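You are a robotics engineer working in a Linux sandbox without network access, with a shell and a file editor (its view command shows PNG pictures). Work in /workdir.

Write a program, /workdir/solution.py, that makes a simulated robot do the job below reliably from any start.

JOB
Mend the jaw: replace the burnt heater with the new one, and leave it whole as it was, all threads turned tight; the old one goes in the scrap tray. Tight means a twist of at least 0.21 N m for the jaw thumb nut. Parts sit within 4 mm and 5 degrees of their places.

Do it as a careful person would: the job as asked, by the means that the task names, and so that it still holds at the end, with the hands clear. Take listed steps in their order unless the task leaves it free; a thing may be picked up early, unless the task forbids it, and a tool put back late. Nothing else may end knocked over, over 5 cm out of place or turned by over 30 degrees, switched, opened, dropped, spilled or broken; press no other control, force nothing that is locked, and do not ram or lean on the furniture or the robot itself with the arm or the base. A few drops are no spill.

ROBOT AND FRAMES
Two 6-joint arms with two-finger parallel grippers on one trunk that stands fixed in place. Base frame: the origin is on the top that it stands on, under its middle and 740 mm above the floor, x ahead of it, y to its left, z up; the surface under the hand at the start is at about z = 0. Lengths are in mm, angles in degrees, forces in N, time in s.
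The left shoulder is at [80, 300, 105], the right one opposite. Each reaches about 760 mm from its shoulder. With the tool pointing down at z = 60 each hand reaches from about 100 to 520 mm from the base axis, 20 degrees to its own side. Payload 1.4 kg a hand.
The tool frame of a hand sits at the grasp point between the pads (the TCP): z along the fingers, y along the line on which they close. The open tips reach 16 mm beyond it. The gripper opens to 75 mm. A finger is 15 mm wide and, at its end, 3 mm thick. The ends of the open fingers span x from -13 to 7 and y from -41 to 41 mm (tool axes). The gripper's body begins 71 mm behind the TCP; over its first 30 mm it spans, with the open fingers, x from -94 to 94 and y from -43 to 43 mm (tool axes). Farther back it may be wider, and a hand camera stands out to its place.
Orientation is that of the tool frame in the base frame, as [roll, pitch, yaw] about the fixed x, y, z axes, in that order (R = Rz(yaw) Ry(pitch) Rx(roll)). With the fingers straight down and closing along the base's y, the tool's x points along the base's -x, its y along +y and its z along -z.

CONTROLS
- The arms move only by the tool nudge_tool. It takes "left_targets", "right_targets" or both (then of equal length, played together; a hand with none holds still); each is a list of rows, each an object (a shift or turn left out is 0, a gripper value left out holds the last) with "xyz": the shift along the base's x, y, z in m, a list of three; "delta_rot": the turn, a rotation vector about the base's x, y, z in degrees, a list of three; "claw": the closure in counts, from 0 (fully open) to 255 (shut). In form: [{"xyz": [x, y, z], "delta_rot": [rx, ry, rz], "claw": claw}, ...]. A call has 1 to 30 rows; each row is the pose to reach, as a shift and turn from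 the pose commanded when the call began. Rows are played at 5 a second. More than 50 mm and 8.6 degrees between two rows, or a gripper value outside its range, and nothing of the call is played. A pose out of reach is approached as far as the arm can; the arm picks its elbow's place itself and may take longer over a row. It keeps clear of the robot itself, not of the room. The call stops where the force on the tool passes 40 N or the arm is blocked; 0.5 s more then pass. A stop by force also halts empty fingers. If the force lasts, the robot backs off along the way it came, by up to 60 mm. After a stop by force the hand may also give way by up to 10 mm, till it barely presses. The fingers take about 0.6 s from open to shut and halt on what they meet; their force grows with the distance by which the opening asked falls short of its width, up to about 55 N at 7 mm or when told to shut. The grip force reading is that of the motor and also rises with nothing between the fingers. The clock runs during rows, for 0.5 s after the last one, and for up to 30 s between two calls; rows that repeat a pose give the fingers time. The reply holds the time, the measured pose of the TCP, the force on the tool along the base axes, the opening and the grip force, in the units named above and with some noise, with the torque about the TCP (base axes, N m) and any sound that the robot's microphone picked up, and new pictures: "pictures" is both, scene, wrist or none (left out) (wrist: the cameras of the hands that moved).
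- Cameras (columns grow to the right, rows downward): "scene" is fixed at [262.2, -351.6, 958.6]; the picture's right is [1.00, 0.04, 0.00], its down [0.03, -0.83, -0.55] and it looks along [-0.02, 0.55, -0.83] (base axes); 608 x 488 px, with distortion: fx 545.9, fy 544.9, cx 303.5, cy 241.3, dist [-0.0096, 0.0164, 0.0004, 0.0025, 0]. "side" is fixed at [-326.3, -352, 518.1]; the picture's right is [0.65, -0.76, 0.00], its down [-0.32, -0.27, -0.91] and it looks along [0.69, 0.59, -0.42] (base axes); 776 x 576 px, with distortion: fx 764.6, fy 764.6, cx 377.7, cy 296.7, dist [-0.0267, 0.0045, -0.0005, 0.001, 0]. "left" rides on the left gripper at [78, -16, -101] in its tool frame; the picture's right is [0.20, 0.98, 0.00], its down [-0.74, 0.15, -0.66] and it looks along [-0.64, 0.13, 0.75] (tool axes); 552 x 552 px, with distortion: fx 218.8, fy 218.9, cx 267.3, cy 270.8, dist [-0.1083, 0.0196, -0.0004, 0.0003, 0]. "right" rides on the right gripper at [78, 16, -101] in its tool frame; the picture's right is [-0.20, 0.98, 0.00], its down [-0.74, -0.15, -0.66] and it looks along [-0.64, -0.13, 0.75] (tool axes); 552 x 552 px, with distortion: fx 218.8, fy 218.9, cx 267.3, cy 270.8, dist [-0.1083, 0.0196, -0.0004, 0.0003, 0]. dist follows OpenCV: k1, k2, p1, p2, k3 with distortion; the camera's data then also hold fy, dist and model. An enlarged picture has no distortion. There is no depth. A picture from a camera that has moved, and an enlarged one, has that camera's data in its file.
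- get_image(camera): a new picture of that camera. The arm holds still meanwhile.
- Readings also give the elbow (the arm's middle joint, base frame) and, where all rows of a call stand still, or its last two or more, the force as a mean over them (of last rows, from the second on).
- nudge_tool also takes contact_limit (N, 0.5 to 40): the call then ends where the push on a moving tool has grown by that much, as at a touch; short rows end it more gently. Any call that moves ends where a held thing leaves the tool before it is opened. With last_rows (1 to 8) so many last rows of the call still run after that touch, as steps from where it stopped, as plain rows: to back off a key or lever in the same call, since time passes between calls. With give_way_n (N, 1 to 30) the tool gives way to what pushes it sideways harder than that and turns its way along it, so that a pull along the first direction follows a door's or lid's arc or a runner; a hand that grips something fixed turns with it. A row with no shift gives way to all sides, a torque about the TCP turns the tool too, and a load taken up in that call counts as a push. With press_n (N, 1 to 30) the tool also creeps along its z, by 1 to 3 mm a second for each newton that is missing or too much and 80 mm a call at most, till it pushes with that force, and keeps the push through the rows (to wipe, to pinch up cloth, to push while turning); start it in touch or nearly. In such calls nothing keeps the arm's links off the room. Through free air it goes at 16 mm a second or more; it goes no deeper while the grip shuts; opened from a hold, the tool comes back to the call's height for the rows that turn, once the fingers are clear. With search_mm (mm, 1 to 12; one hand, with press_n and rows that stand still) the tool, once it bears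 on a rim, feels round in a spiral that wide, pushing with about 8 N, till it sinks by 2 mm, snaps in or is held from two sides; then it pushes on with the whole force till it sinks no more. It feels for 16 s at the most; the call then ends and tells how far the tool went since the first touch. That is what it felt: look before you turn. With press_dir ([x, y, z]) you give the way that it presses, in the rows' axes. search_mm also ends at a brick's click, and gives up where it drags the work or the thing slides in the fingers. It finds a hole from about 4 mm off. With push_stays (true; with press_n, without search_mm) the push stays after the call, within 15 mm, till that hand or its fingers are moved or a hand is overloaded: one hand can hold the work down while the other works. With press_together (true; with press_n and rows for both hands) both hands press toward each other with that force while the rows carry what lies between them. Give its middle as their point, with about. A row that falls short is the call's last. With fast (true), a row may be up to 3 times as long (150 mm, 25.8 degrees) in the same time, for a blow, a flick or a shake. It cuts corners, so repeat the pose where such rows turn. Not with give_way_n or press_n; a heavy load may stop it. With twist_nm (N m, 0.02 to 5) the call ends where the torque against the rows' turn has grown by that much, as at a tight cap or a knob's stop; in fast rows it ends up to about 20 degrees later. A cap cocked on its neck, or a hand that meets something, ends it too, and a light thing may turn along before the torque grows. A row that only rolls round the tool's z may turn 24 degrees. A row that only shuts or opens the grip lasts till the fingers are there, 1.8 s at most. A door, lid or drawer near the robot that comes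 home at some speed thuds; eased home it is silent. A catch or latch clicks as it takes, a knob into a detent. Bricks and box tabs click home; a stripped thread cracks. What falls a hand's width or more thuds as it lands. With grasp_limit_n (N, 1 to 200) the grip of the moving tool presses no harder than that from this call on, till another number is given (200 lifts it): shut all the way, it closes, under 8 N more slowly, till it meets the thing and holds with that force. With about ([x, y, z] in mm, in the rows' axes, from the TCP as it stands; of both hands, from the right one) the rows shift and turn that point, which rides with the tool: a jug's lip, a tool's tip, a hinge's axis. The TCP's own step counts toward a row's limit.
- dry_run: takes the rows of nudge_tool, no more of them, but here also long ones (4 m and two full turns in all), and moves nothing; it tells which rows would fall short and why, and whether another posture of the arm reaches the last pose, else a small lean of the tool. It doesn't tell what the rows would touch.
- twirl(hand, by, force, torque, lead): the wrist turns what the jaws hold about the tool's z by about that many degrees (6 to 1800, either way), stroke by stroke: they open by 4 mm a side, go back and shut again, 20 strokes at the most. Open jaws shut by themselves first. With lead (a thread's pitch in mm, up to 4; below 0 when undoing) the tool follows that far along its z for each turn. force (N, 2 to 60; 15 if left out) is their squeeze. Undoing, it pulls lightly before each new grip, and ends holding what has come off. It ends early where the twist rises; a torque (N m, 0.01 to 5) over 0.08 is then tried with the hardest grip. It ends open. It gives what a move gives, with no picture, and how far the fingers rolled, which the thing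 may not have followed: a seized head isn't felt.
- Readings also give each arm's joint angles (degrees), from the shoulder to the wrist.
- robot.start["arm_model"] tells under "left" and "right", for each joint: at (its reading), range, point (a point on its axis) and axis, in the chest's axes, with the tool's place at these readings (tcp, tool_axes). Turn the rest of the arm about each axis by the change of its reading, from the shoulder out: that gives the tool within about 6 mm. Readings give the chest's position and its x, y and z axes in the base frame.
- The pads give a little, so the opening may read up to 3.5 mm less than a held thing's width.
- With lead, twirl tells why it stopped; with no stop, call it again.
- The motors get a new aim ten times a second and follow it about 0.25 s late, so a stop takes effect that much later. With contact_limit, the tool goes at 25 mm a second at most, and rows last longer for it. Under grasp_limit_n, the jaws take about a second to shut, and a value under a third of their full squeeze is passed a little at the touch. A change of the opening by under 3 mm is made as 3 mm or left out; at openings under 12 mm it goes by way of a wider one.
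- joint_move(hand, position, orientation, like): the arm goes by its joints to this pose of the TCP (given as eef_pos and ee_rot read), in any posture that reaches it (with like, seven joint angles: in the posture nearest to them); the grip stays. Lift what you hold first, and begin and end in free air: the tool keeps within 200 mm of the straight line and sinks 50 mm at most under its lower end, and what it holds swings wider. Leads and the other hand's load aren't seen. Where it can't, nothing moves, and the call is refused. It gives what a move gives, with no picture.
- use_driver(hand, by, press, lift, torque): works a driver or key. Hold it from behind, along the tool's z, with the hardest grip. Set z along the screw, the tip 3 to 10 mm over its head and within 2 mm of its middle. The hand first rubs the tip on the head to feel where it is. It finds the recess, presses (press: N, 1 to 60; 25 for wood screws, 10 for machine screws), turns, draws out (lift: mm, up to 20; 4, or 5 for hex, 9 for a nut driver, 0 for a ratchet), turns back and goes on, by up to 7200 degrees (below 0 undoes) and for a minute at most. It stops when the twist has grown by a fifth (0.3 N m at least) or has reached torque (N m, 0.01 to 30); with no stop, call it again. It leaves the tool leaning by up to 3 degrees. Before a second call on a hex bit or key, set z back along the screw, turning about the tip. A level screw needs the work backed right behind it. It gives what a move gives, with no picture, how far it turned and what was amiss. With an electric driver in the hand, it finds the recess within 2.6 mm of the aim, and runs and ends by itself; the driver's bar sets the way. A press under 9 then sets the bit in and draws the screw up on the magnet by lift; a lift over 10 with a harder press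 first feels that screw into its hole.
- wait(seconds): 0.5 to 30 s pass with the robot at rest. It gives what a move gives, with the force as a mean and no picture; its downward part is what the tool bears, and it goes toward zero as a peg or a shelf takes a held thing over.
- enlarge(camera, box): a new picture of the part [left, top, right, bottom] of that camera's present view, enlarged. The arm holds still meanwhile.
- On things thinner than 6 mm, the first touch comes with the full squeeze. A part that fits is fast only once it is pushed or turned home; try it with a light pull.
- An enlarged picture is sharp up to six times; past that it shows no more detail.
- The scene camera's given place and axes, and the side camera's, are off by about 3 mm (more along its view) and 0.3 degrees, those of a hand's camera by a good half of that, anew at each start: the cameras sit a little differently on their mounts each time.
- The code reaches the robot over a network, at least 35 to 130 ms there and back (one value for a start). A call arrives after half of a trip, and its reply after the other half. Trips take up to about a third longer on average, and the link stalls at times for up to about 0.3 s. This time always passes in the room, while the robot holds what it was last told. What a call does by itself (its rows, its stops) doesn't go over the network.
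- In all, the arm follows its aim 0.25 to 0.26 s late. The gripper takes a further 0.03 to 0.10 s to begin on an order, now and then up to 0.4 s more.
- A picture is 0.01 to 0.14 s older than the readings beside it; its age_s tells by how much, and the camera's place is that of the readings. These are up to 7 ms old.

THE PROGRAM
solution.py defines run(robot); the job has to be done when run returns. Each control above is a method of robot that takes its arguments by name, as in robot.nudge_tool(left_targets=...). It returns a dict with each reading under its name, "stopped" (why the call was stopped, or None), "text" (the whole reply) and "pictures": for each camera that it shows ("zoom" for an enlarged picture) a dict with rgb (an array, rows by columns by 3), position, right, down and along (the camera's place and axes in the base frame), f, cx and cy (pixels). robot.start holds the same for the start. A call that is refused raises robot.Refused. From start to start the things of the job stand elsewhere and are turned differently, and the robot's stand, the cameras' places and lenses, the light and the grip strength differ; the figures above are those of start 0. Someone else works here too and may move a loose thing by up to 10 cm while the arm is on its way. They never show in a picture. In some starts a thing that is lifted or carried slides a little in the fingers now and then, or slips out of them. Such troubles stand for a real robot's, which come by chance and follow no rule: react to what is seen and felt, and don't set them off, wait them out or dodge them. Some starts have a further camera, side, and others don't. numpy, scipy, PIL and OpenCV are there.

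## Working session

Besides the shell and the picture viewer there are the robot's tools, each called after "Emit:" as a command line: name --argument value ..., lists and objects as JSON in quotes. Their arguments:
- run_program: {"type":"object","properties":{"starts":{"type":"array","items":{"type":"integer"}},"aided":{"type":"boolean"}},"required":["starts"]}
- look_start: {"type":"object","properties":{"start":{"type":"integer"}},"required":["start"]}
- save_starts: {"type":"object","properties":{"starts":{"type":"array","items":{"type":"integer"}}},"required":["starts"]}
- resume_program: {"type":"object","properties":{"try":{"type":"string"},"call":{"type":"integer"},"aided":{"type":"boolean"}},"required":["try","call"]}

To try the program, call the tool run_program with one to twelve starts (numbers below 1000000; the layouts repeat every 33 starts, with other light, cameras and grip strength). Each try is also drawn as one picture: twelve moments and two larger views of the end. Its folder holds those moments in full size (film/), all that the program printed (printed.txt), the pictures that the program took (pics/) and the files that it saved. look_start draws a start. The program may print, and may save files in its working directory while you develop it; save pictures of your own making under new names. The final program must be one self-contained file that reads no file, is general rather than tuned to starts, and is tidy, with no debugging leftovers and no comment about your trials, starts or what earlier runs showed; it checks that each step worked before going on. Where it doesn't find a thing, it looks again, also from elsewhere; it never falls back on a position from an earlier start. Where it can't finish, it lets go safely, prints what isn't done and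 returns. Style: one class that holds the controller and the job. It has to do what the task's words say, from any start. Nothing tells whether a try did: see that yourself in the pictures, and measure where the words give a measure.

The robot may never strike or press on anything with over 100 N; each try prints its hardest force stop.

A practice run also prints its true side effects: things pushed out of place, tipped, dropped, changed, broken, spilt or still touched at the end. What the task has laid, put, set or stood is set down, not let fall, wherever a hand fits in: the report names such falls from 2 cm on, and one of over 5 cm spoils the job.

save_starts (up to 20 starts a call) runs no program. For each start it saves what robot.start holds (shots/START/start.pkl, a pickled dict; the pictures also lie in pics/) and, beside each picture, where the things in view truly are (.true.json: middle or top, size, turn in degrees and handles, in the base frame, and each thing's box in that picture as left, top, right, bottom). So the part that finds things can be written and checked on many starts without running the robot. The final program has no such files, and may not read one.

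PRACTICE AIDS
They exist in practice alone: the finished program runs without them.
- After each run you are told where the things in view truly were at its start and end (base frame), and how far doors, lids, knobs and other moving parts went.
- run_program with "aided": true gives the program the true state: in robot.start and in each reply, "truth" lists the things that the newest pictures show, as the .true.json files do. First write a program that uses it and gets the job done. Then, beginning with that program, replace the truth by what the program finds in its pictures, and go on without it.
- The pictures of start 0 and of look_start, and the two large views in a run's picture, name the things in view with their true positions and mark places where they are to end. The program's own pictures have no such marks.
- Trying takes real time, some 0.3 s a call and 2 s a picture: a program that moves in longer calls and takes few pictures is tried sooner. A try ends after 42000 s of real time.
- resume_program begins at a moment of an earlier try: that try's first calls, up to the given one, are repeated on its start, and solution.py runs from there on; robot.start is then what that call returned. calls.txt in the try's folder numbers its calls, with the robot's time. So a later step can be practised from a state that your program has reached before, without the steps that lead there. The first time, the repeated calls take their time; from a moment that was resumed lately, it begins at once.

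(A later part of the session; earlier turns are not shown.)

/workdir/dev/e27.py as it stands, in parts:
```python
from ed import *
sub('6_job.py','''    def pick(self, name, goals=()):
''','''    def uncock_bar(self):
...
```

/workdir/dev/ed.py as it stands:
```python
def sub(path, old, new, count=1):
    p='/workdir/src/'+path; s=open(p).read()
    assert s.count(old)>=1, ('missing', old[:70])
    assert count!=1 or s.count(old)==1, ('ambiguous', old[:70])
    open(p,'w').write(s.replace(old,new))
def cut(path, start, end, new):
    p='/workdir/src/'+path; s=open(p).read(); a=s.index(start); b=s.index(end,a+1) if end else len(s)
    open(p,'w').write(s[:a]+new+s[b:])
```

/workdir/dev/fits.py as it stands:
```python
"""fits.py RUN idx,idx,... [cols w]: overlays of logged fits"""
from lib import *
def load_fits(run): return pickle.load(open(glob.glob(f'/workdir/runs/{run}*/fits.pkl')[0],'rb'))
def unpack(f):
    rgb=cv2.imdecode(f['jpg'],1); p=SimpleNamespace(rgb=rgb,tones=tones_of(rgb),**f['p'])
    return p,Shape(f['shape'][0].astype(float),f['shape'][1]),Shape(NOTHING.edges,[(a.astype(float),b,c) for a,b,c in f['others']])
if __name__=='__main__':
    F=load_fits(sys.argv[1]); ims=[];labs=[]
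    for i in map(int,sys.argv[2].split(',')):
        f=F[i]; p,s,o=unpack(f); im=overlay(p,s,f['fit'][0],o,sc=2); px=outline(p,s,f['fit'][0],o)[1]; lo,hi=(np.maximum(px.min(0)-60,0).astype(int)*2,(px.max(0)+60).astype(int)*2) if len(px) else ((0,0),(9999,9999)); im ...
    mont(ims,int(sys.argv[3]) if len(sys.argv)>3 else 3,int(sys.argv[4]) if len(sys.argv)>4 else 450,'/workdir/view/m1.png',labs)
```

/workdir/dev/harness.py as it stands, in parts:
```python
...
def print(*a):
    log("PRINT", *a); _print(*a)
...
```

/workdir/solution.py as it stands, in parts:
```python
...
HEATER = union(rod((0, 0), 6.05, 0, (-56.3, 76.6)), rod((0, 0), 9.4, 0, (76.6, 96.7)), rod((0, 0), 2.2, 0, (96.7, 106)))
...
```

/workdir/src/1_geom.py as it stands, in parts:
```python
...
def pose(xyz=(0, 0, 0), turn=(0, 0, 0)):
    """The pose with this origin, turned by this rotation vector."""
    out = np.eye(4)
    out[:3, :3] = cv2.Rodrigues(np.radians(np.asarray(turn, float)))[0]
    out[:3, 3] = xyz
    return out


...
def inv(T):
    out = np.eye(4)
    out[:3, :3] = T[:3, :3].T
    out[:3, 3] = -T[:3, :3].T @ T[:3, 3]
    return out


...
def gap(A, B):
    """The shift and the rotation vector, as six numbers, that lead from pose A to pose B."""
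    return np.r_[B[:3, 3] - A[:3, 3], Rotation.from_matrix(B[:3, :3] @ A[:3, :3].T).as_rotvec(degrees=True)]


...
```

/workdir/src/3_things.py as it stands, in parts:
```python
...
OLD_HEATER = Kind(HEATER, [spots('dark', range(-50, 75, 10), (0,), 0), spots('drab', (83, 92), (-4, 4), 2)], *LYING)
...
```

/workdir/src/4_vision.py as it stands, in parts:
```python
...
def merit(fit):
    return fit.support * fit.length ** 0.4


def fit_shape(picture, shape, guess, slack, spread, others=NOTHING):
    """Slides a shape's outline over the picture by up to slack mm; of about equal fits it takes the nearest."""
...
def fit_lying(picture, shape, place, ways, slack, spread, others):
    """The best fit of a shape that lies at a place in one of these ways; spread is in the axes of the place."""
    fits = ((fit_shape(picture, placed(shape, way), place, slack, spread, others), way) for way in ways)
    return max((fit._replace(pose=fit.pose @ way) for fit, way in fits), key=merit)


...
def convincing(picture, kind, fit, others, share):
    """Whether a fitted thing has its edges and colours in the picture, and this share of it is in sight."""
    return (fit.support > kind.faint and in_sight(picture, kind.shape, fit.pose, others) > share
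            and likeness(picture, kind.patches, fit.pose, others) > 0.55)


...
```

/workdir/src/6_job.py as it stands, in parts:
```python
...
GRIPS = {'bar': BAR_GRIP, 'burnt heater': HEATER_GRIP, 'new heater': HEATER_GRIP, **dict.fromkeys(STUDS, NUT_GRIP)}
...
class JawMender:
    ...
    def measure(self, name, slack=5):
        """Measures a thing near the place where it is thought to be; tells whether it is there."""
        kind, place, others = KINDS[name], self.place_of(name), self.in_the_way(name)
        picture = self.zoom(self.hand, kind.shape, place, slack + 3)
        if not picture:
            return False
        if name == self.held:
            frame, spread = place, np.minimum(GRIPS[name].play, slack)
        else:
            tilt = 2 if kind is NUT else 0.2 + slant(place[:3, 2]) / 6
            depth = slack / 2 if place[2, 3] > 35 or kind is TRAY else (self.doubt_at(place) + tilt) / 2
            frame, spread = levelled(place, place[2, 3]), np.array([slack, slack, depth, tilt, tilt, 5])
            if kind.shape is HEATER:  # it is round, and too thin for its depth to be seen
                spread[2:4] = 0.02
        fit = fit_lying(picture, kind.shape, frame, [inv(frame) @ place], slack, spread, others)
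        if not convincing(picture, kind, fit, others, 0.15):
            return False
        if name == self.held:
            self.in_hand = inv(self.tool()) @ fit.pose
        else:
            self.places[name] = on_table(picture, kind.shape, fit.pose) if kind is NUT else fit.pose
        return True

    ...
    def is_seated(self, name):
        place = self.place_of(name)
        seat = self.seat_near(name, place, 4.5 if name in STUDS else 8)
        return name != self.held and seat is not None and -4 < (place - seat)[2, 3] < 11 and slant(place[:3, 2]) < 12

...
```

```bash
cd /workdir && cp old/solution_046.py solution.py; for r in runs/048_*; do echo == $r; sed -n '/== 4/,$p' $r/trace.txt | grep "measure tray\|< short\|measure burnt" | tail -5 | cut -c1-200; done; echo; grep -B22 "PRINT the burnt heater is not where it was put" runs/048_start46/trace.txt | cut -c1-240
```

```text
== runs/048_start105
  measure tray True [fit 117 sup 0.88 len 180 d [-6.29 -2.13 -7.99 -0.15  0.18  0.23]] like 0.96 shows 0.62 J [-265.39  -11.37   -7.99    0.37   -0.04 -177.81] 
  measure burnt heater True [fit 118 sup 0.53 len 272 d [-0.25  0.03 -0.1  -0.15  0.14  0.07]] like 1.00 shows 0.90 J [-290.24  -12.64   44.88    0.04   -0.65    2.31] in hand [1.03 0.31 7.88]
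 < short -1.58
  measure burnt heater True [fit 119 sup 0.54 len 295 d [-1.44  4.86 -0.04 -0.06  0.05 -0.96]] like 1.00 shows 0.98 J [-292.23  -16.22    4.79    0.15   -0.15    1.25] 
  measure tray True [fit 120 sup 0.91 len 177 d [-0.1   2.89 -0.1  -0.23  0.23  0.5 ]] like 0.86 shows 0.56 J [-267.36  -13.48   -8.09    0.87   -0.05 -177.31] 
== runs/048_start107
  measure tray True [fit 104 sup 0.90 len 180 d [ 2.95  2.99  3.62  0.25 -0.22  0.29]] like 1.00 shows 0.62 J [-276.77   -9.92    3.62   -0.01    0.33    2.28] 
  measure burnt heater True [fit 105 sup 0.57 len 253 d [-0.89 -0.44 -0.1  -0.18  0.16 -0.02]] like 1.00 shows 0.89 J [-299.98  -12.11   56.66   -0.3    -0.63    2.23] in hand [1.6  0.31 7.81]
 < short 0.68
  measure burnt heater True [fit 106 sup 0.58 len 277 d [ 0.84  5.34  0.02  0.03 -0.03  1.01]] like 1.00 shows 0.97 J [-303.36  -14.18   18.95   -0.06    0.22    3.13] 
  measure tray True [fit 107 sup 0.94 len 177 d [-3.67  2.22  0.37  0.22 -0.2   0.86]] like 0.96 shows 0.57 J [-275.76  -14.09    3.98   -0.02    0.63    3.14] 
== runs/048_start112
  measure tray True [fit 93 sup 0.91 len 161 d [-0.56 -1.49 -3.44 -0.07  0.08  0.12]] like 1.00 shows 0.61 J [-269.68   -9.21   -3.44   -0.01   -0.1     2.01] 
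  measure burnt heater True [fit 94 sup 0.51 len 294 d [-0.18 -0.09 -0.03 -0.06  0.05  0.01]] like 1.00 shows 0.85 J [-293.91  -10.21   50.59   -0.13   -0.38    1.74] in hand [0.51 0.22 8.83]
 < short -0.57
  measure burnt heater True [fit 95 sup 0.50 len 288 d [ 1.31  3.79 -0.14 -0.22  0.2   0.01]] like 0.75 shows 0.99 J [-297.27  -12.39   10.28   -0.13   -0.77    1.65] 
  measure tray True [fit 96 sup 0.92 len 155 d [-0.62  1.67  0.78 -0.07  0.08  0.53]] like 0.89 shows 0.58 J [-270.43  -10.82   -2.66   -0.02   -0.21    2.54] 
== runs/048_start13
  measure tray True [fit 95 sup 0.79 len 158 d [ 1.39  2.4  -5.44 -0.18  0.18 -0.44]] like 1.00 shows 0.63 J [-267.22   -9.33   -5.44    0.41   -0.01 -178.65] 
  measure burnt heater True [fit 96 sup 0.50 len 295 d [-0.21 -0.16 -0.13 -0.2   0.19 -0.19]] like 0.96 shows 0.88 J [-292.26   -9.99   47.2    -0.18   -0.83    1.08] in hand [1.03 0.22 7.94]
 < short -0.02
  measure burnt heater True [fit 97 sup 0.41 len 291 d [-0.65  5.28 -0.01 -0.02  0.02 -1.02]] like 1.00 shows 1.00 J [-294.92  -12.96    8.91    0.1    -0.36    0.02] 
  measure tray True [fit 98 sup 0.84 len 158 d [-0.09  2.96  0.27 -0.27  0.27  0.95]] like 0.86 shows 0.64 J [-269.26  -11.48   -5.18    1.     -0.02 -177.69] 
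== runs/048_start39
  measure tray True [fit 101 sup 0.91 len 212 d [-8.63 -0.15 -6.16 -0.1   0.12  0.25]] like 1.00 shows 0.64 J [-263.37  -15.63   -6.16    0.24   -0.03 -177.77] 
  measure burnt heater True [fit 102 sup 0.74 len 258 d [ 0.05  0.14 -0.01 -0.01  0.   -0.04]] like 1.00 shows 0.86 J [-287.97  -16.94   46.51    0.11   -0.22    1.95] in hand [ 0.84 -0.04  8.76]
 < short -3.64
  measure burnt heater True [fit 103 sup 0.63 len 271 d [-0.99  0.96 -0.01 -0.01  0.01  0.26]] like 1.00 shows 0.96 J [-288.92  -17.15    4.63    0.4     0.25    2.19] 
  measure tray True [fit 104 sup 0.91 len 204 d [ 2.4   2.21 -0.81 -0.07  0.08  0.26]] like 0.96 shows 0.54 J [-266.63  -15.49   -6.98    0.41   -0.04 -177.52] 
== runs/048_start41
  measure tray True [fit 104 sup 0.91 len 177 d [ 3.73  3.32  2.41  0.14 -0.12  0.19]] like 1.00 shows 0.64 J [-275.53   -9.38    2.41   -0.29   -0.02 -177.83] 
  measure burnt heater True [fit 105 sup 0.56 len 270 d [ 0.05 -0.23 -0.11 -0.16  0.15 -0.  ]] like 1.00 shows 0.88 J [-298.57  -10.64   55.3    -0.38   -0.32    2.13] in hand [0.9  0.07 8.07]
 < short 1.09
  measure burnt heater True [fit 106 sup 0.53 len 287 d [ 0.28  0.2  -0.02 -0.03  0.02 -0.21]] like 1.00 shows 0.98 J [-301.31  -11.88   18.05   -0.29   -0.16    1.89] 
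  measure tray True [fit 107 sup 0.93 len 178 d [-0.54 -1.69  0.61  0.16 -0.15 -0.08]] like 0.96 shows 0.55 J [-273.95   -8.56    3.02   -0.63   -0.03 -177.91] 
== runs/048_start46
  measure tray True [fit 147 sup 0.95 len 165 d [ 4.48  3.52  0.64  0.11 -0.1  -0.05]] like 1.00 shows 0.62 J [-274.24  -11.3     0.64   -0.23   -0.01 -177.81] 
  measure burnt heater True [fit 148 sup 0.45 len 268 d [ 0.65  0.6   0.25  0.38 -0.35  0.07]] like 1.00 shows 0.86 J [-301.37  -12.68   54.24   -0.18    0.85    2.46] in hand [ 5.2  -0.56  4.46]
 < short 2.92
  measure burnt heater True [fit 149 sup 0.45 len 244 d [ 2.32 -0.24 -0.06 -0.09  0.09  0.53]] like 1.00 shows 0.92 J [-301.63   -9.81   18.03    0.25    0.82    2.74] 
  measure tray True [fit 150 sup 0.96 len 156 d [-0.51  0.09  0.88  0.08 -0.08  0.04]] like 0.96 shows 0.59 J [-273.95  -11.73    1.51   -0.4    -0.01 -177.77] 
== runs/048_start6
  measure tray True [fit 123 sup 0.86 len 178 d [-8.75 -3.17 -6.58 -0.11  0.15  0.25]] like 1.00 shows 0.62 J [-265.28  -12.31   -6.58    0.28   -0.04 -177.96] 
  measure burnt heater True [fit 124 sup 0.59 len 273 d [-0.5   0.07 -0.11 -0.17  0.16 -0.17]] like 1.00 shows 0.88 J [-290.51  -12.29   46.17   -0.05   -0.54    1.62] in hand [ 2.   -0.18  8.44]
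 < short -2.87
  measure burnt heater True [fit 125 sup 0.57 len 283 d [-2.34  4.13 -0.03 -0.04  0.04 -0.78]] like 0.75 shows 0.97 J [-291.08  -18.01    4.94    0.08   -0.11    1.13] 
  measure tray True [fit 126 sup 0.80 len 172 d [ 2.13 -1.   -0.51 -0.11  0.15  0.13]] like 0.97 shows 0.54 J [-266.07  -10.1    -7.1     0.57   -0.09 -177.83] 
== runs/048_start72
  measure tray True [fit 89 sup 0.86 len 184 d [-11.88  -6.18  -6.84  -0.11   0.14  -0.37]] like 1.00 shows 0.61 J [-258.9   -11.2    -6.84    0.27   -0.04 -178.26] 
  measure burnt heater True [fit 90 sup 0.59 len 266 d [ 0.09 -0.14 -0.04 -0.06  0.06 -0.01]] like 1.00 shows 0.86 J [-284.1   -12.31   46.31    0.05   -0.15    1.71] in hand [2.19 0.08 7.56]
 < short -3.29
  measure burnt heater True [fit 91 sup 0.51 len 270 d [ 0.99  0.68 -0.02 -0.03  0.03 -0.42]] like 1.00 shows 0.93 J [-285.17  -10.83    4.27    0.23   -0.12    1.32] 
  measure tray True [fit 92 sup 0.78 len 176 d [ 4.78  1.81 -2.3  -0.19  0.21 -0.07]] like 0.96 shows 0.54 J [-263.55   -9.09   -9.14    0.71   -0.07 -178.33] 
== runs/048_start74
  measure tray True [fit 94 sup 0.88 len 184 d [ 1.49  2.14  2.28  0.15 -0.12  0.45]] like 1.00 shows 0.63 J [-275.5    -8.88    2.28   -0.3    -0.03 -177.75] 
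  measure burnt heater True [fit 95 sup 0.57 len 252 d [-1.13 -1.58  0.16  0.24 -0.23  0.28]] like 1.00 shows 0.85 J [-298.     -9.17   56.64    0.05    0.28    2.33] in hand [2.84 0.19 8.73]
 < short 0.02
  measure burnt heater True [fit 96 sup 0.56 len 283 d [-1.06  4.8  -0.01 -0.02  0.02 -1.41]] like 1.00 shows 0.97 J [-303.1   -13.32   16.86    0.06    0.26    1.02] 
  measure tray True [fit 97 sup 0.89 len 181 d [-1.37 -0.5   0.5   0.17 -0.14  0.1 ]] like 0.96 shows 0.56 J [-274.18   -9.49    2.78   -0.64   -0.05 -177.65] 
== runs/048_start79
  measure burnt heater True [fit 91 sup 0.35 len 264 d [-2.97 -3.55  0.13  0.21 -0.19  0.16]] like 1.00 shows 0.87 J [-292.88   -9.82   54.98   -0.05    0.29    2.12] in hand [ 6.42 -0.01  5.88]
  measure burnt heater True [fit 92 sup 0.35 len 267 d [ 0.13  0.18  0.1   0.15 -0.14  0.05]] like 1.00 shows 0.87 J [-297.9    -8.91   53.55    0.12    0.69    2.28] in hand [ 6.24 -0.04  5.87]
 < short -0.94
  measure burnt heater True [fit 93 sup 0.45 len 284 d [ 4.72  4.39 -0.09 -0.14  0.13 -1.08]] like 1.00 shows 0.96 J [-304.2   -10.38   13.86    0.1     0.21    0.9 ] 
  measure tray True [fit 94 sup 0.96 len 153 d [ 0.06 -0.79  0.4   0.02 -0.02 -0.18]] like 0.89 shows 0.59 J [-271.74   -8.13    0.79   -0.14   -0.01 -178.2 ] 
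== runs/048_start8
  measure tray True [fit 98 sup 0.82 len 180 d [ 0.69 -2.35  3.48  0.17 -0.14  0.48]] like 1.00 shows 0.61 J [-274.86   -8.49    3.48   -0.01    0.22    2.14] 
  measure burnt heater True [fit 99 sup 0.61 len 252 d [ 0.16  0.46 -0.05 -0.07  0.07  0.01]] like 1.00 shows 0.89 J [-300.39   -8.61   57.62    0.2     0.25    1.83] in hand [1.02 0.2  8.63]
 < short 0.6
  measure burnt heater True [fit 100 sup 0.54 len 283 d [ 2.58 -1.08 -0.04 -0.06  0.06  0.53]] like 1.00 shows 0.97 J [-300.66   -6.06   18.64    0.2     0.18    2.55] 
  measure tray True [fit 101 sup 0.87 len 178 d [-0.43 -2.06  0.22 -0.13  0.13 -0.59]] like 0.88 shows 0.54 J [-273.09   -7.34    3.7    -0.01    0.04    1.55] 

 > travel
    way z [77 77 91 97 97 97 93 93 93 94 99 99 99 99 93 79 79 73 73 73 73 73 73 73 73 73 73]
    27 rows [ 99.4  103.42  24.46  -0.94  -0.03   1.  ]   -> #375 t452.7 J[-141.87   -5.64  100.02] z[-28.84  -0.68] yaw -179.4 F[-0.8, 0.6, -0.8] Tz 0.01 w11.2 g52.3
    27 rows [101.1  106.44 -28.65  -0.71  -0.72   1.03]   -> #376 t458.8 J[-292.49   -9.57   72.87] z[-29.53  -0.31] yaw -178.4 F[-1.7, -1.2, -0.9] Tz 0.02 w11.2 g51.8
    1 rows [-2.22 -0.47  0.57  0.14  0.66  0.07]   -> #377 t459.5 J[-290.64  -10.18   73.11] z[-28.94  -0.66] yaw -178.5 F[-3.4, -0.5, -1.3] Tz -0.01 w11.2 g51.7
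  measure tray True [fit 110 sup 0.96 len 164 d [ 3.79  2.89 -0.32  0.02 -0.01  0.08]] like 1.00 shows 0.63 J [-272.65   -9.43   -0.32   -0.01    0.03    2.09] 
 > best_of
 < goal J[-269.   -9.   14.] yaw 2 slant 0
 > set_down 39
 > travel
    way z [73 73 71 62]
    5 rows [  3.18   3.28 -11.4    0.34  -0.16   0.21]   -> #380 t462.5 J[-292.86  -11.85   60.54] z[-28.67  -1.06] yaw -178.2 F[-1.0, 0.0, -1.7] Tz 0.03 w11.2 g51.9
    1 rows [ 2.98  0.58  1.31  0.36 -0.56 -0.13]   -> #381 t463.3 J[-295.92   -9.3    62.57] z[-29.28  -0.92] yaw -178.3 F[-3.0, -0.6, -1.6] Tz 0.0 w11.2 g51.6
 > hold_over 39 3
  measure burnt heater True [fit 111 sup 0.48 len 295 d [-0.06  0.96 -0.24 -0.36  0.34  0.06]] like 1.00 shows 0.88 J [-298.86  -10.2    53.55   -0.04   -0.42    2.13] in hand [2.99 0.16 9.24]
 > lower 15
    27 rows [ -1.14  -0.79 -52.5    0.29  -0.33  -0.05]  {'contact_limit': 6} -> #384 t470.4 J[-295.66   -9.87   21.84] z[-29.45  -0.87] yaw -178.2 F[-0.6, -0.7, -0.4] Tz 0.02 w11.5 g52.7 stopped in row 26 (left hand): the force on the tool
 < short -1.8
 > let_go
    1 rows [0. 0. 0. 0. 0. 0.] claw 28  -> #385 t471.2 J[-297.23   -8.84   22.3 ] z[-29.87  -0.47] yaw -178.3 F[-0.8, 0.7, 0.1] Tz 0.03 w28.4 g0.2
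    5 rows [-0.09  0.18 30.02 -0.01  0.   -0.  ]   -> #386 t472.8 J[-297.31   -9.9    48.87] z[-29.78  -0.62] yaw -178.1 F[-1.8, 0.5, -1.4] Tz 0.03 w28.4 g0.1
  measure burnt heater False [fit 112 sup 0.22 len 275 d [ 1.59 -0.34 -0.01 -0.02  0.02 -1.44]] like 0.25 shows 0.95 J [-297.84  -10.09   12.37    0.04   -0.32    1.98] 
PRINT the burnt heater is not where it was put
```

```bash
cd /workdir/dev && cat fits2.py | head -40; python3 fits2.py 048_start46:110,111,112 3 520
```

```text
"""fits2.py run:i,j run:k ... [cols w]"""
from fits import *
ims=[];labs=[]; nums=[int(a) for a in sys.argv[1:] if a.isdigit()]
for a in sys.argv[1:]:
    if ':' not in a: continue
    run,idx=a.split(':'); F=load_fits(run)
    for i in map(int,idx.split(',')):
        f=F[i]; p,s,o=unpack(f); im=cv2.resize(p.rgb[:,:,::-1],None,fx=2,fy=2,interpolation=cv2.INTER_CUBIC); im=overlay(p,s,f['fit'][0],o,sc=2,im=im); px=outline(p,s,f['fit'][0],o)[1]
        lo,hi=(np.maximum(px.min(0)-50,0).astype(int)*2,(px.max(0)+50).astype(int)*2) if len(px) else ((0,0),(9999,9999))
        ims.append(im[lo[1]:hi[1],lo[0]:hi[0]]); labs.append(f"{run[-2:]}:{i} {f['tag']} {f['fit'][1]:.2f}")
mont(ims,nums[0] if nums else 3,nums[1] if len(nums)>1 else 450,'/workdir/view/m1.png',labs)
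```

View /workdir/view/m1.png

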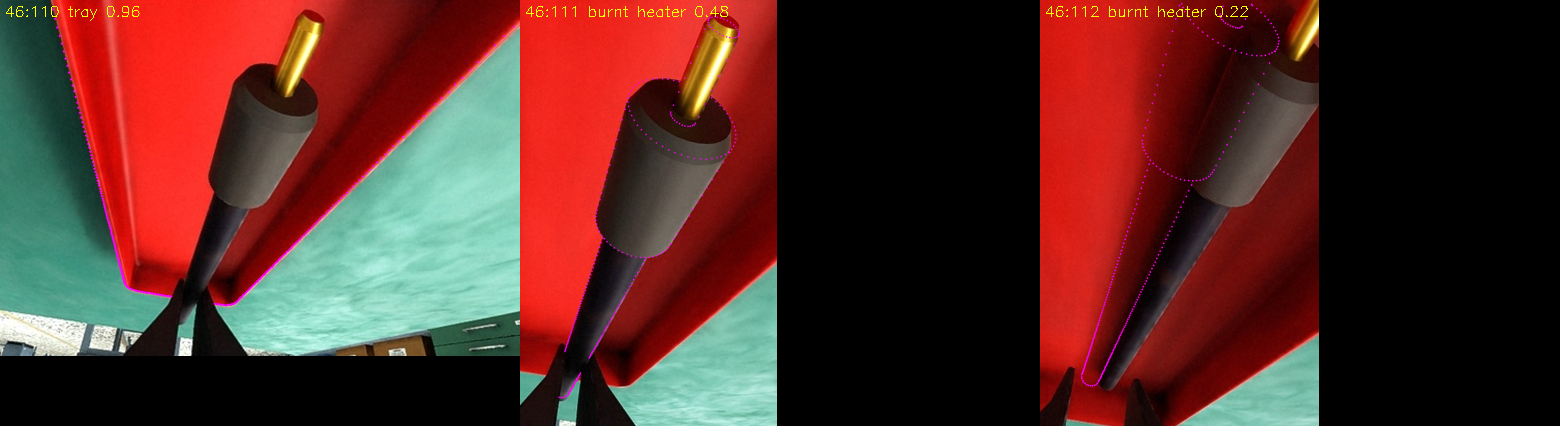

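```bash
cd /workdir/dev && sed -n 1,30p fits.py; cat > t_wide.py <<'EOF'
from fits import *
F=load_fits('048_start46'); f=F[112]; p,s,o=unpack(f)
print(f['slack'],f['spread'])
for slack in (8,15,20,25):
    sp=np.array(f['spread'],float); sp[:2]=slack
    fit=fit_shape(p,s,f['guess'],slack,sp,o)
    print(slack,round(fit.support,2),gap(f['guess'],fit.pose).round(1),convincing(p,OLD_HEATER,fit,o,.15))
EOF
python3 t_wide.py
```

```text
"""fits.py RUN idx,idx,... [cols w]: overlays of logged fits"""
from lib import *
def load_fits(run): return pickle.load(open(glob.glob(f'/workdir/runs/{run}*/fits.pkl')[0],'rb'))
def unpack(f):
    rgb=cv2.imdecode(f['jpg'],1); p=SimpleNamespace(rgb=rgb,tones=tones_of(rgb),**f['p'])
    return p,Shape(f['shape'][0].astype(float),f['shape'][1]),Shape(NOTHING.edges,[(a.astype(float),b,c) for a,b,c in f['others']])
if __name__=='__main__':
    F=load_fits(sys.argv[1]); ims=[];labs=[]
    for i in map(int,sys.argv[2].split(',')):
        f=F[i]; p,s,o=unpack(f); im=overlay(p,s,f['fit'][0],o,sc=2); px=outline(p,s,f['fit'][0],o)[1]; lo,hi=(np.maximum(px.min(0)-60,0).astype(int)*2,(px.max(0)+60).astype(int)*2) if len(px) else ((0,0),(9999,9999)); im=im[lo[1]:hi[1],lo[0]:hi[0]]; ims.append(im); labs.append(f"{i} {f['tag']} {f['fit'][1]:.2f}")
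    mont(ims,int(sys.argv[3]) if len(sys.argv)>3 else 3,int(sys.argv[4]) if len(sys.argv)>4 else 450,'/workdir/view/m1.png',labs)
8 [8.   8.   0.02 0.02 0.25 5.  ]
8 0.22 [-0.5 -2.5 -0.  -0.   0.  -1.5] False
15 0.19 [ 1.6 -0.3 -0.  -0.   0.  -1.5] False
20 0.19 [ 1.6 -0.3 -0.  -0.   0.  -1.5] False
25 0.19 [ 1.6 -0.3 -0.  -0.   0.  -1.5] False
```

```bash
cd /workdir/dev && cat > t_wide.py <<'EOF'
from fits import *
import time
F=load_fits('048_start46'); f=F[112]; p,s,o=unpack(f)
for y in (-24,-18,-12,-8,0,8,12,18,24):
    t=time.time(); fit=fit_lying(p,s,f['guess'],[pose((0,y,0))],8,f['spread'],o)
    print(y,round(fit.support,2),round(merit(fit),2),gap(np.eye(4),inv(f['guess'])@fit.pose).round(1),convincing(p,OLD_HEATER,fit,o,.15),round(time.time()-t,2))
import glob
for r in sorted(glob.glob('/workdir/runs/04[78]_*')):
    F=load_fits(r.split('/')[-1]); f=[x for x in F if x['tag']=='burnt heater'][-1]; p,s,o=unpack(f)
    fit=fit_lying(p,s,f['guess'],[pose((0,y,0)) for y in (0,-12,12)],8,f['spread'],o)
    print(r[-12:],round(f['fit'][1],2),round(fit.support,2),gap(np.eye(4),inv(f['guess'])@f['fit'][0]).round(1),gap(np.eye(4),inv(f['guess'])@fit.pose).round(1))
EOF
python3 t_wide.py
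```

```text
-24 0.39 3.73 [  1.3 -11.4  -0.   -0.   -0.   -1.7] True 0.22
-18 0.49 4.71 [ -4.1 -11.2  -0.1  -0.   -0.2  -1.7] True 0.19
-12 0.49 4.72 [ -4.1 -11.2  -0.1  -0.   -0.2  -1.7] True 0.21
-8 0.17 1.66 [ 0.4 -7.6  0.   0.   0.  -0.8] False 0.2
0 0.22 1.99 [ 2.2  1.3 -0.   0.  -0.  -1.5] False 0.19
8 0.2 1.88 [ 1.1  1.4 -0.   0.  -0.  -1.5] False 0.13
12 0.21 1.89 [ 1.   1.4  0.   0.   0.  -1.5] False 0.17
18 0.06 0.59 [-2.5 13.  -0.   0.  -0.   0.2] False 0.17
24 0.07 0.6 [-2.1 13.1 -0.   0.  -0.   0. ] False 0.18
047_start105 0.54 0.52 [ 0.3 -2.1 -0.  -0.  -0.  -0.8] [-2.1 -2.1 -0.  -0.  -0.1 -0.7]
047_start107 0.59 0.54 [-1.7  3.5 -0.1 -0.  -0.1  0.5] [-1.7  3.4 -0.1 -0.  -0.1  0.5]
047_start112 0.48 0.46 [-2.  -0.8 -0.   0.  -0.1 -0.5] [-2.  -0.9 -0.   0.  -0.1 -0.5]
048_start105 0.54 0.52 [-2.6 -4.4 -0.   0.  -0.1 -1. ] [-2.6 -4.4 -0.  -0.  -0.1 -1. ]
048_start107 0.58 0.55 [-4.5 -3.   0.   0.   0.   1. ] [-4.5 -3.1  0.  -0.   0.   1.1]
048_start112 0.5 0.48 [-3.7 -1.6 -0.1  0.  -0.3  0. ] [-3.7 -1.7 -0.1  0.  -0.3  0. ]
/048_start13 0.41 0.39 [-3.4 -4.1 -0.   0.  -0.  -1. ] [-3.4 -4.1  0.   0.   0.  -1. ]
/048_start39 0.63 0.59 [-0.  -1.4 -0.  -0.  -0.   0.3] [-0.  -1.3 -0.  -0.  -0.   0.2]
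/048_start41 0.53 0.49 [-0.3  0.1 -0.   0.  -0.  -0.2] [-0.3  0.  -0.   0.  -0.  -0.2]
/048_start46 0.45 0.44 [-1.4  1.9 -0.1  0.  -0.1  0.5] [-1.4  1.8 -0.   0.  -0.1  0.6]
s/048_start6 0.57 0.53 [-1.4 -4.5 -0.  -0.  -0.1 -0.8] [-1.4 -4.5 -0.   0.  -0.  -0.8]
/048_start72 0.51 0.47 [-1.2  0.3 -0.   0.  -0.  -0.4] [-1.2  0.2  0.   0.   0.  -0.4]
/048_start74 0.56 0.52 [-2.8 -4.  -0.  -0.  -0.  -1.4] [-2.8 -4.  -0.  -0.  -0.  -1.5]
/048_start79 0.45 0.4 [-6.4  0.5 -0.1 -0.  -0.2 -1.1] [-6.5  0.5 -0.1 -0.  -0.1 -1.1]
s/048_start8 0.54 0.52 [-1.   2.6 -0.  -0.  -0.1  0.5] [-1.   2.7 -0.   0.  -0.1  0.5]
```

```bash
cd /workdir/dev && cat > e28.py <<'EOF'
from ed import *
sub('6_job.py','''        if name == self.held:
            frame, spread = place, np.minimum(GRIPS[name].play, slack)
        else:
''','''        shifts = (0,)
        if name == self.held:
            frame, spread = place, np.minimum(GRIPS[name].play, slack)
        else:
''')
sub('6_job.py','''            if kind.shape is HEATER:  # it is round, and too thin for its depth to be seen
                spread[2:4] = 0.02
        fit = fit_lying(picture, kind.shape, frame, [inv(frame) @ place], slack, spread, others)
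''','''            if kind.shape is HEATER:  # it is too thin for its depth to be seen, and round, so it may roll aside
                spread[2:4] = 0.02
                shifts = (0,) if self.is_seated(name) else (0, -12, 12)
        ways = [pose((0, shift, 0)) @ inv(frame) @ place for shift in shifts]
        fit = fit_lying(picture, kind.shape, frame, ways, slack, spread, others)
''')
EOF
python3 e28.py && cd .. && ./mk final && cp solution.py old/solution_049.py && cp -r src old/src_049 && awk 'length>120' solution.py | wc -l && diff old/solution_046.py solution.py
```

```text
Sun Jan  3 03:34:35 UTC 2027
0
985a986
>         shifts = (0,)
992c993
<             if kind.shape is HEATER:  # it is round, and too thin for its depth to be seen
---
>             if kind.shape is HEATER:  # it is too thin for its depth to be seen, and round, so it may roll aside
994c995,997
<         fit = fit_lying(picture, kind.shape, frame, [inv(frame) @ place], slack, spread, others)
---
>                 shifts = (0,) if self.is_seated(name) else (0, -12, 12)
>         ways = [pose((0, shift, 0)) @ inv(frame) @ place for shift in shifts]
>         fit = fit_lying(picture, kind.shape, frame, ways, slack, spread, others)
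```

Emit:
run_program --starts '[113,114,116,117,118,119,120,121,129,131,138,145]'

```text
start 113: the program ran to its end; ended at 949 s after 762 calls; force stops 0; side effects: none; picture: runs/049_start113/film.png
truly, at the start (base frame, mm): new heater middle [520.0, -323.0, 26.0], turned 45.0 degrees; clamp bar middle [357.0, -138.0, 65.0], turned -45.0 degrees; jaw thumb nut middle [311.0, -120.0, 79.0], turned -45.0 degrees; jaw thumb nut middle [403.0, -156.0, 79.0], turned -45.0 degrees; burnt heater middle [375.0, -156.0, 50.0], turned 56.0 degrees; scrap tray top [159.0, 46.0, 4.0], turned -43.0 degrees; leaflet middle [438.0, 43.0, 133.0], turned -48.0 degrees; scrap tray middle [159.0, 46.0, 18.0], turned -43.0 degrees
truly, at the end (base frame, mm): new heater middle [375.0, -155.0, 50.0], turned 45.0 degrees; clamp bar middle [358.0, -138.0, 65.0], turned -45.0 degrees; jaw thumb nut middle [311.0, -120.0, 79.0], turned 77.0 degrees; jaw thumb nut middle [403.0, -156.0, 79.0], turned 81.0 degrees; burnt heater middle [158.0, 43.0, 12.0], turned 43.0 degrees; scrap tray top [159.0, 46.0, 4.0], turned -43.0 degrees; leaflet middle [438.0, 43.0, 133.0], turned -48.0 degrees; scrap tray middle [159.0, 46.0, 18.0], turned -43.0 degrees
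first nut: twist 0.04 N m
first nut: twist 0.04 N m
first nut: twist 0.47 N m
second nut: twist 0.06 N m
second nut: twist 0.05 N m
second nut: twist 0.40 N m
The jaw is mended.

start 114: the program ran to its end; ended at 1126 s after 840 calls; force stops 0; side effects: none; picture: runs/049_start114/film.png
truly, at the start (base frame, mm): new heater middle [520.0, -323.0, 26.0], turned 45.0 degrees; clamp bar middle [357.0, -138.0, 65.0], turned -45.0 degrees; jaw thumb nut middle [311.0, -120.0, 79.0], turned -45.0 degrees; jaw thumb nut middle [403.0, -156.0, 79.0], turned -45.0 degrees; burnt heater middle [375.0, -156.0, 50.0], turned 56.0 degrees; scrap tray top [159.0, 46.0, 4.0], turned -43.0 degrees; leaflet middle [572.0, -13.0, 133.0], turned -27.0 degrees; scrap tray middle [159.0, 46.0, 18.0], turned -43.0 degrees
truly, at the end (base frame, mm): new heater middle [375.0, -156.0, 50.0], turned 45.0 degrees; clamp bar middle [357.0, -138.0, 65.0], turned -45.0 degrees; jaw thumb nut middle [311.0, -120.0, 79.0], turned -63.0 degrees; jaw thumb nut middle [403.0, -156.0, 79.0], turned 83.0 degrees; burnt heater middle [162.0, 46.0, 12.0], turned -121.0 degrees; scrap tray top [159.0, 46.0, 4.0], turned -43.0 degrees; leaflet middle [572.0, -13.0, 133.0], turned -27.0 degrees; scrap tray middle [159.0, 46.0, 18.0], turned -43.0 degrees
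first nut: twist 0.05 N m
first nut: twist 0.41 N m
the second nut is not where it was
the second nut is not where it was put
the second nut slipped from the fingers
second nut: twist 0.01 N m
second nut: twist 0.35 N m
The jaw is mended.

start 116: the program ran to its end; ended at 909 s after 718 calls; force stops 0; side effects: none; picture: runs/049_start116/film.png
truly, at the start (base frame, mm): new heater middle [556.0, -359.0, 26.0], turned 45.0 degrees; clamp bar middle [392.0, -173.0, 65.0], turned -45.0 degrees; jaw thumb nut middle [346.0, -156.0, 79.0], turned -45.0 degrees; jaw thumb nut middle [438.0, -191.0, 79.0], turned -45.0 degrees; burnt heater middle [411.0, -192.0, 50.0], turned 56.0 degrees; scrap tray top [194.0, 11.0, 4.0], turned -43.0 degrees; leaflet middle [607.0, 9.0, 133.0], turned -52.0 degrees; scrap tray middle [194.0, 11.0, 18.0], turned -43.0 degrees
truly, at the end (base frame, mm): new heater middle [410.0, -191.0, 50.0], turned 45.0 degrees; clamp bar middle [393.0, -173.0, 65.0], turned -45.0 degrees; jaw thumb nut middle [346.0, -156.0, 79.0], turned 77.0 degrees; jaw thumb nut middle [438.0, -191.0, 79.0], turned 81.0 degrees; burnt heater middle [202.0, 16.0, 12.0], turned -131.0 degrees; scrap tray top [194.0, 11.0, 4.0], turned -43.0 degrees; scrap tray middle [194.0, 11.0, 18.0], turned -43.0 degrees; leaflet middle [607.0, 9.0, 133.0], turned -52.0 degrees
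first nut: twist 0.03 N m
first nut: twist 0.03 N m
first nut: twist 0.52 N m
second nut: twist 0.42 N m
The jaw is mended.

start 117: the program ran to its end; ended at 1034 s after 790 calls; force stops 0; side effects: none; picture: runs/049_start117/film.png
truly, at the start (base frame, mm): new heater middle [485.0, -288.0, 26.0], turned 45.0 degrees; clamp bar middle [322.0, -103.0, 65.0], turned -45.0 degrees; jaw thumb nut middle [276.0, -85.0, 79.0], turned -45.0 degrees; jaw thumb nut middle [368.0, -120.0, 79.0], turned -45.0 degrees; burnt heater middle [340.0, -121.0, 50.0], turned 56.0 degrees; scrap tray top [124.0, 81.0, 4.0], turned -43.0 degrees; leaflet middle [558.0, 1.0, 133.0], turned -41.0 degrees; scrap tray middle [124.0, 81.0, 18.0], turned -43.0 degrees
truly, at the end (base frame, mm): new heater middle [339.0, -120.0, 50.0], turned 45.0 degrees; clamp bar middle [322.0, -103.0, 65.0], turned -45.0 degrees; jaw thumb nut middle [276.0, -85.0, 79.0], turned 74.0 degrees; jaw thumb nut middle [368.0, -120.0, 79.0], turned -112.0 degrees; burnt heater middle [123.0, 78.0, 12.0], turned 42.0 degrees; scrap tray top [124.0, 81.0, 4.0], turned -43.0 degrees; leaflet middle [558.0, 1.0, 133.0], turned -41.0 degrees; scrap tray middle [124.0, 81.0, 18.0], turned -43.0 degrees
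the first nut is not where it was
first nut: twist 0.06 N m
first nut: twist 0.04 N m
first nut: twist 0.46 N m
second nut: twist 0.04 N m
second nut: twist 0.41 N m
The jaw is mended.

start 118: the program ran to its end; ended at 956 s after 710 calls; force stops 0; side effects: none; picture: runs/049_start118/film.png
truly, at the start (base frame, mm): new heater middle [520.0, -323.0, 26.0], turned 45.0 degrees; clamp bar middle [357.0, -138.0, 65.0], turned -45.0 degrees; jaw thumb nut middle [311.0, -120.0, 79.0], turned -45.0 degrees; jaw thumb nut middle [403.0, -156.0, 79.0], turned -45.0 degrees; burnt heater middle [375.0, -156.0, 50.0], turned 56.0 degrees; scrap tray top [159.0, 46.0, 4.0], turned -43.0 degrees; scrap tray middle [159.0, 46.0, 18.0], turned -43.0 degrees; leaflet middle [521.0, 45.0, 133.0], turned -65.0 degrees
truly, at the end (base frame, mm): new heater middle [375.0, -156.0, 50.0], turned 45.0 degrees; clamp bar middle [358.0, -138.0, 65.0], turned -45.0 degrees; jaw thumb nut middle [311.0, -120.0, 79.0], turned 76.0 degrees; jaw thumb nut middle [403.0, -156.0, 79.0], turned 87.0 degrees; burnt heater middle [164.0, 47.0, 12.0], turned -129.0 degrees; scrap tray top [159.0, 46.0, 4.0], turned -43.0 degrees; leaflet middle [521.0, 45.0, 133.0], turned -65.0 degrees; scrap tray middle [159.0, 46.0, 18.0], turned -43.0 degrees
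first nut: twist 0.04 N m
first nut: twist 0.05 N m
first nut: twist 0.46 N m
second nut: twist 0.06 N m
second nut: twist 0.50 N m
The jaw is mended.

start 119: the program ran to its end; ended at 930 s after 723 calls; force stops 0; side effects: none; picture: runs/049_start119/film.png
truly, at the start (base frame, mm): new heater middle [520.0, -323.0, 26.0], turned 45.0 degrees; clamp bar middle [357.0, -138.0, 65.0], turned -45.0 degrees; jaw thumb nut middle [311.0, -120.0, 79.0], turned -45.0 degrees; jaw thumb nut middle [403.0, -156.0, 79.0], turned -45.0 degrees; burnt heater middle [375.0, -156.0, 50.0], turned 56.0 degrees; scrap tray top [159.0, 46.0, 4.0], turned -43.0 degrees; leaflet middle [589.0, -25.0, 133.0], turned -44.0 degrees; scrap tray middle [159.0, 46.0, 18.0], turned -43.0 degrees
truly, at the end (base frame, mm): new heater middle [375.0, -156.0, 50.0], turned 45.0 degrees; clamp bar middle [357.0, -138.0, 65.0], turned -45.0 degrees; jaw thumb nut middle [311.0, -120.0, 79.0], turned 83.0 degrees; jaw thumb nut middle [403.0, -156.0, 79.0], turned 88.0 degrees; burnt heater middle [163.0, 54.0, 12.0], turned -136.0 degrees; scrap tray top [159.0, 46.0, 4.0], turned -43.0 degrees; leaflet middle [589.0, -25.0, 133.0], turned -44.0 degrees; scrap tray middle [159.0, 46.0, 18.0], turned -43.0 degrees
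first nut: twist 0.02 N m
first nut: twist 0.04 N m
first nut: twist 0.07 N m
first nut: twist 0.42 N m
second nut: twist 0.01 N m
second nut: twist 0.04 N m
second nut: twist 0.39 N m
The jaw is mended.

start 120: the program ran to its end; ended at 958 s after 714 calls; force stops 0; side effects: none; picture: runs/049_start120/film.png
truly, at the start (base frame, mm): new heater middle [520.0, -323.0, 26.0], turned 45.0 degrees; clamp bar middle [357.0, -138.0, 65.0], turned -45.0 degrees; jaw thumb nut middle [311.0, -120.0, 79.0], turned -45.0 degrees; jaw thumb nut middle [403.0, -156.0, 79.0], turned -45.0 degrees; burnt heater middle [375.0, -156.0, 50.0], turned 56.0 degrees; scrap tray top [159.0, 46.0, 4.0], turned -43.0 degrees; leaflet middle [570.0, -44.0, 133.0], turned -55.0 degrees; scrap tray middle [159.0, 46.0, 18.0], turned -43.0 degrees
truly, at the end (base frame, mm): new heater middle [375.0, -156.0, 50.0], turned 45.0 degrees; clamp bar middle [357.0, -138.0, 65.0], turned -45.0 degrees; jaw thumb nut middle [311.0, -120.0, 79.0], turned 76.0 degrees; jaw thumb nut middle [403.0, -156.0, 79.0], turned 89.0 degrees; burnt heater middle [163.0, 47.0, 12.0], turned -130.0 degrees; scrap tray top [159.0, 46.0, 4.0], turned -43.0 degrees; leaflet middle [570.0, -44.0, 133.0], turned -55.0 degrees; scrap tray middle [159.0, 46.0, 18.0], turned -43.0 degrees
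first nut: twist 0.04 N m
first nut: twist -0.01 N m
first nut: twist 0.46 N m
second nut: twist 0.05 N m
second nut: twist 0.48 N m
The jaw is mended.

start 121: the program ran to its end; ended at 923 s after 693 calls; force stops 0; side effects: none; picture: runs/049_start121/film.png
truly, at the start (base frame, mm): new heater middle [172.0, 45.0, 26.0], turned -45.0 degrees; clamp bar middle [357.0, 209.0, 65.0], turned -135.0 degrees; jaw thumb nut middle [375.0, 255.0, 79.0], turned -135.0 degrees; jaw thumb nut middle [339.0, 163.0, 79.0], turned -135.0 degrees; burnt heater middle [339.0, 190.0, 50.0], turned -34.0 degrees; scrap tray top [541.0, 407.0, 4.0], turned -133.0 degrees; scrap tray middle [541.0, 407.0, 18.0], turned -133.0 degrees; leaflet middle [570.0, 82.0, 133.0], turned -124.0 degrees
truly, at the end (base frame, mm): new heater middle [339.0, 191.0, 50.0], turned -45.0 degrees; clamp bar middle [357.0, 208.0, 65.0], turned -135.0 degrees; jaw thumb nut middle [375.0, 255.0, 79.0], turned -13.0 degrees; jaw thumb nut middle [339.0, 163.0, 79.0], turned 173.0 degrees; burnt heater middle [540.0, 407.0, 12.0], turned -47.0 degrees; scrap tray top [541.0, 407.0, 4.0], turned -133.0 degrees; leaflet middle [570.0, 82.0, 133.0], turned -124.0 degrees; scrap tray middle [541.0, 407.0, 18.0], turned -133.0 degrees
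first nut: twist 0.04 N m
first nut: twist 0.04 N m
first nut: twist 0.04 N m
first nut: twist 0.51 N m
second nut: twist 0.03 N m
second nut: twist 0.04 N m
second nut: twist 0.46 N m
The jaw is mended.

start 129: the program ran to its end; ended at 889 s after 680 calls; force stops 0; side effects: none; picture: runs/049_start129/film.png
truly, at the start (base frame, mm): new heater middle [172.0, 45.0, 26.0], turned -45.0 degrees; clamp bar middle [357.0, 209.0, 65.0], turned -135.0 degrees; jaw thumb nut middle [375.0, 255.0, 79.0], turned -135.0 degrees; jaw thumb nut middle [339.0, 163.0, 79.0], turned -135.0 degrees; burnt heater middle [339.0, 190.0, 50.0], turned -34.0 degrees; scrap tray top [541.0, 407.0, 4.0], turned -133.0 degrees; scrap tray middle [541.0, 407.0, 18.0], turned -133.0 degrees; leaflet middle [548.0, 10.0, 133.0], turned -134.0 degrees
truly, at the end (base frame, mm): new heater middle [339.0, 191.0, 50.0], turned -45.0 degrees; clamp bar middle [357.0, 209.0, 65.0], turned -135.0 degrees; jaw thumb nut middle [375.0, 255.0, 79.0], turned -7.0 degrees; jaw thumb nut middle [339.0, 163.0, 79.0], turned -2.0 degrees; burnt heater middle [539.0, 409.0, 12.0], turned -52.0 degrees; scrap tray top [539.0, 410.0, 4.0], turned -132.0 degrees; leaflet middle [548.0, 10.0, 133.0], turned -134.0 degrees; scrap tray middle [539.0, 410.0, 18.0], turned -132.0 degrees
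first nut: twist 0.04 N m
first nut: twist 0.02 N m
first nut: twist 0.05 N m
first nut: twist 0.45 N m
second nut: twist 0.03 N m
second nut: twist 0.04 N m
second nut: twist 0.45 N m
The jaw is mended.

start 131: the program ran to its end; ended at 980 s after 747 calls; force stops 0; side effects: none; picture: runs/049_start131/film.png
truly, at the start (base frame, mm): new heater middle [172.0, 45.0, 26.0], turned -45.0 degrees; clamp bar middle [357.0, 209.0, 65.0], turned -135.0 degrees; jaw thumb nut middle [375.0, 255.0, 79.0], turned -135.0 degrees; jaw thumb nut middle [339.0, 163.0, 79.0], turned -135.0 degrees; burnt heater middle [339.0, 190.0, 50.0], turned -34.0 degrees; scrap tray top [541.0, 407.0, 4.0], turned -133.0 degrees; scrap tray middle [541.0, 407.0, 18.0], turned -133.0 degrees; leaflet middle [538.0, 42.0, 133.0], turned -118.0 degrees
truly, at the end (base frame, mm): new heater middle [339.0, 191.0, 50.0], turned -45.0 degrees; clamp bar middle [357.0, 208.0, 65.0], turned -135.0 degrees; jaw thumb nut middle [375.0, 255.0, 79.0], turned -9.0 degrees; jaw thumb nut middle [339.0, 163.0, 79.0], turned -2.0 degrees; burnt heater middle [544.0, 408.0, 12.0], turned -57.0 degrees; scrap tray top [541.0, 407.0, 4.0], turned -133.0 degrees; leaflet middle [538.0, 42.0, 133.0], turned -118.0 degrees; scrap tray middle [541.0, 407.0, 18.0], turned -133.0 degrees
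the bar is not where it was
first nut: twist 0.02 N m
first nut: twist 0.02 N m
first nut: twist 0.48 N m
second nut: twist 0.04 N m
second nut: twist 0.51 N m
The jaw is mended.

start 138: the program ran to its end; ended at 1111 s after 827 calls; force stops 0; side effects: none; picture: runs/049_start138/film.png
truly, at the start (base frame, mm): new heater middle [101.0, -25.0, 26.0], turned -45.0 degrees; clamp bar middle [286.0, 138.0, 65.0], turned -135.0 degrees; jaw thumb nut middle [304.0, 184.0, 79.0], turned -135.0 degrees; jaw thumb nut middle [269.0, 92.0, 79.0], turned -135.0 degrees; burnt heater middle [268.0, 120.0, 50.0], turned -34.0 degrees; scrap tray top [470.0, 336.0, 4.0], turned -133.0 degrees; scrap tray middle [470.0, 336.0, 18.0], turned -133.0 degrees; leaflet middle [461.0, -65.0, 133.0], turned -135.0 degrees
truly, at the end (base frame, mm): new heater middle [269.0, 120.0, 50.0], turned -45.0 degrees; clamp bar middle [286.0, 138.0, 65.0], turned -135.0 degrees; jaw thumb nut middle [304.0, 184.0, 79.0], turned 6.0 degrees; jaw thumb nut middle [269.0, 92.0, 79.0], turned -142.0 degrees; burnt heater middle [466.0, 337.0, 12.0], turned -50.0 degrees; scrap tray top [470.0, 337.0, 4.0], turned -133.0 degrees; leaflet middle [461.0, -65.0, 133.0], turned -135.0 degrees; scrap tray middle [470.0, 337.0, 18.0], turned -133.0 degrees
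first nut: twist 0.04 N m
first nut: twist 0.04 N m
first nut: twist 0.01 N m
first nut: twist 0.40 N m
second nut: twist 0.03 N m
second nut: twist 0.43 N m
The jaw is mended.

start 145: the program ran to its end; ended at 1024 s after 780 calls; force stops 0; side effects: none; picture: runs/049_start145/film.png
truly, at the start (base frame, mm): new heater middle [172.0, 45.0, 26.0], turned -45.0 degrees; clamp bar middle [357.0, 209.0, 65.0], turned -135.0 degrees; jaw thumb nut middle [375.0, 255.0, 79.0], turned -135.0 degrees; jaw thumb nut middle [339.0, 163.0, 79.0], turned -135.0 degrees; burnt heater middle [339.0, 190.0, 50.0], turned -34.0 degrees; scrap tray top [541.0, 407.0, 4.0], turned -133.0 degrees; scrap tray middle [541.0, 407.0, 18.0], turned -133.0 degrees; leaflet middle [531.0, 8.0, 133.0], turned -131.0 degrees
truly, at the end (base frame, mm): new heater middle [339.0, 191.0, 50.0], turned -45.0 degrees; clamp bar middle [358.0, 209.0, 65.0], turned -135.0 degrees; jaw thumb nut middle [375.0, 255.0, 79.0], turned -6.0 degrees; jaw thumb nut middle [339.0, 163.0, 79.0], turned 9.0 degrees; burnt heater middle [547.0, 403.0, 12.0], turned 139.0 degrees; scrap tray top [541.0, 407.0, 4.0], turned -133.0 degrees; leaflet middle [531.0, 8.0, 133.0], turned -131.0 degrees; scrap tray middle [541.0, 407.0, 18.0], turned -133.0 degrees
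the bar slipped from the fingers
first nut: twist 0.51 N m
second nut: twist 0.08 N m
second nut: twist 0.49 N m
The jaw is mended.
```

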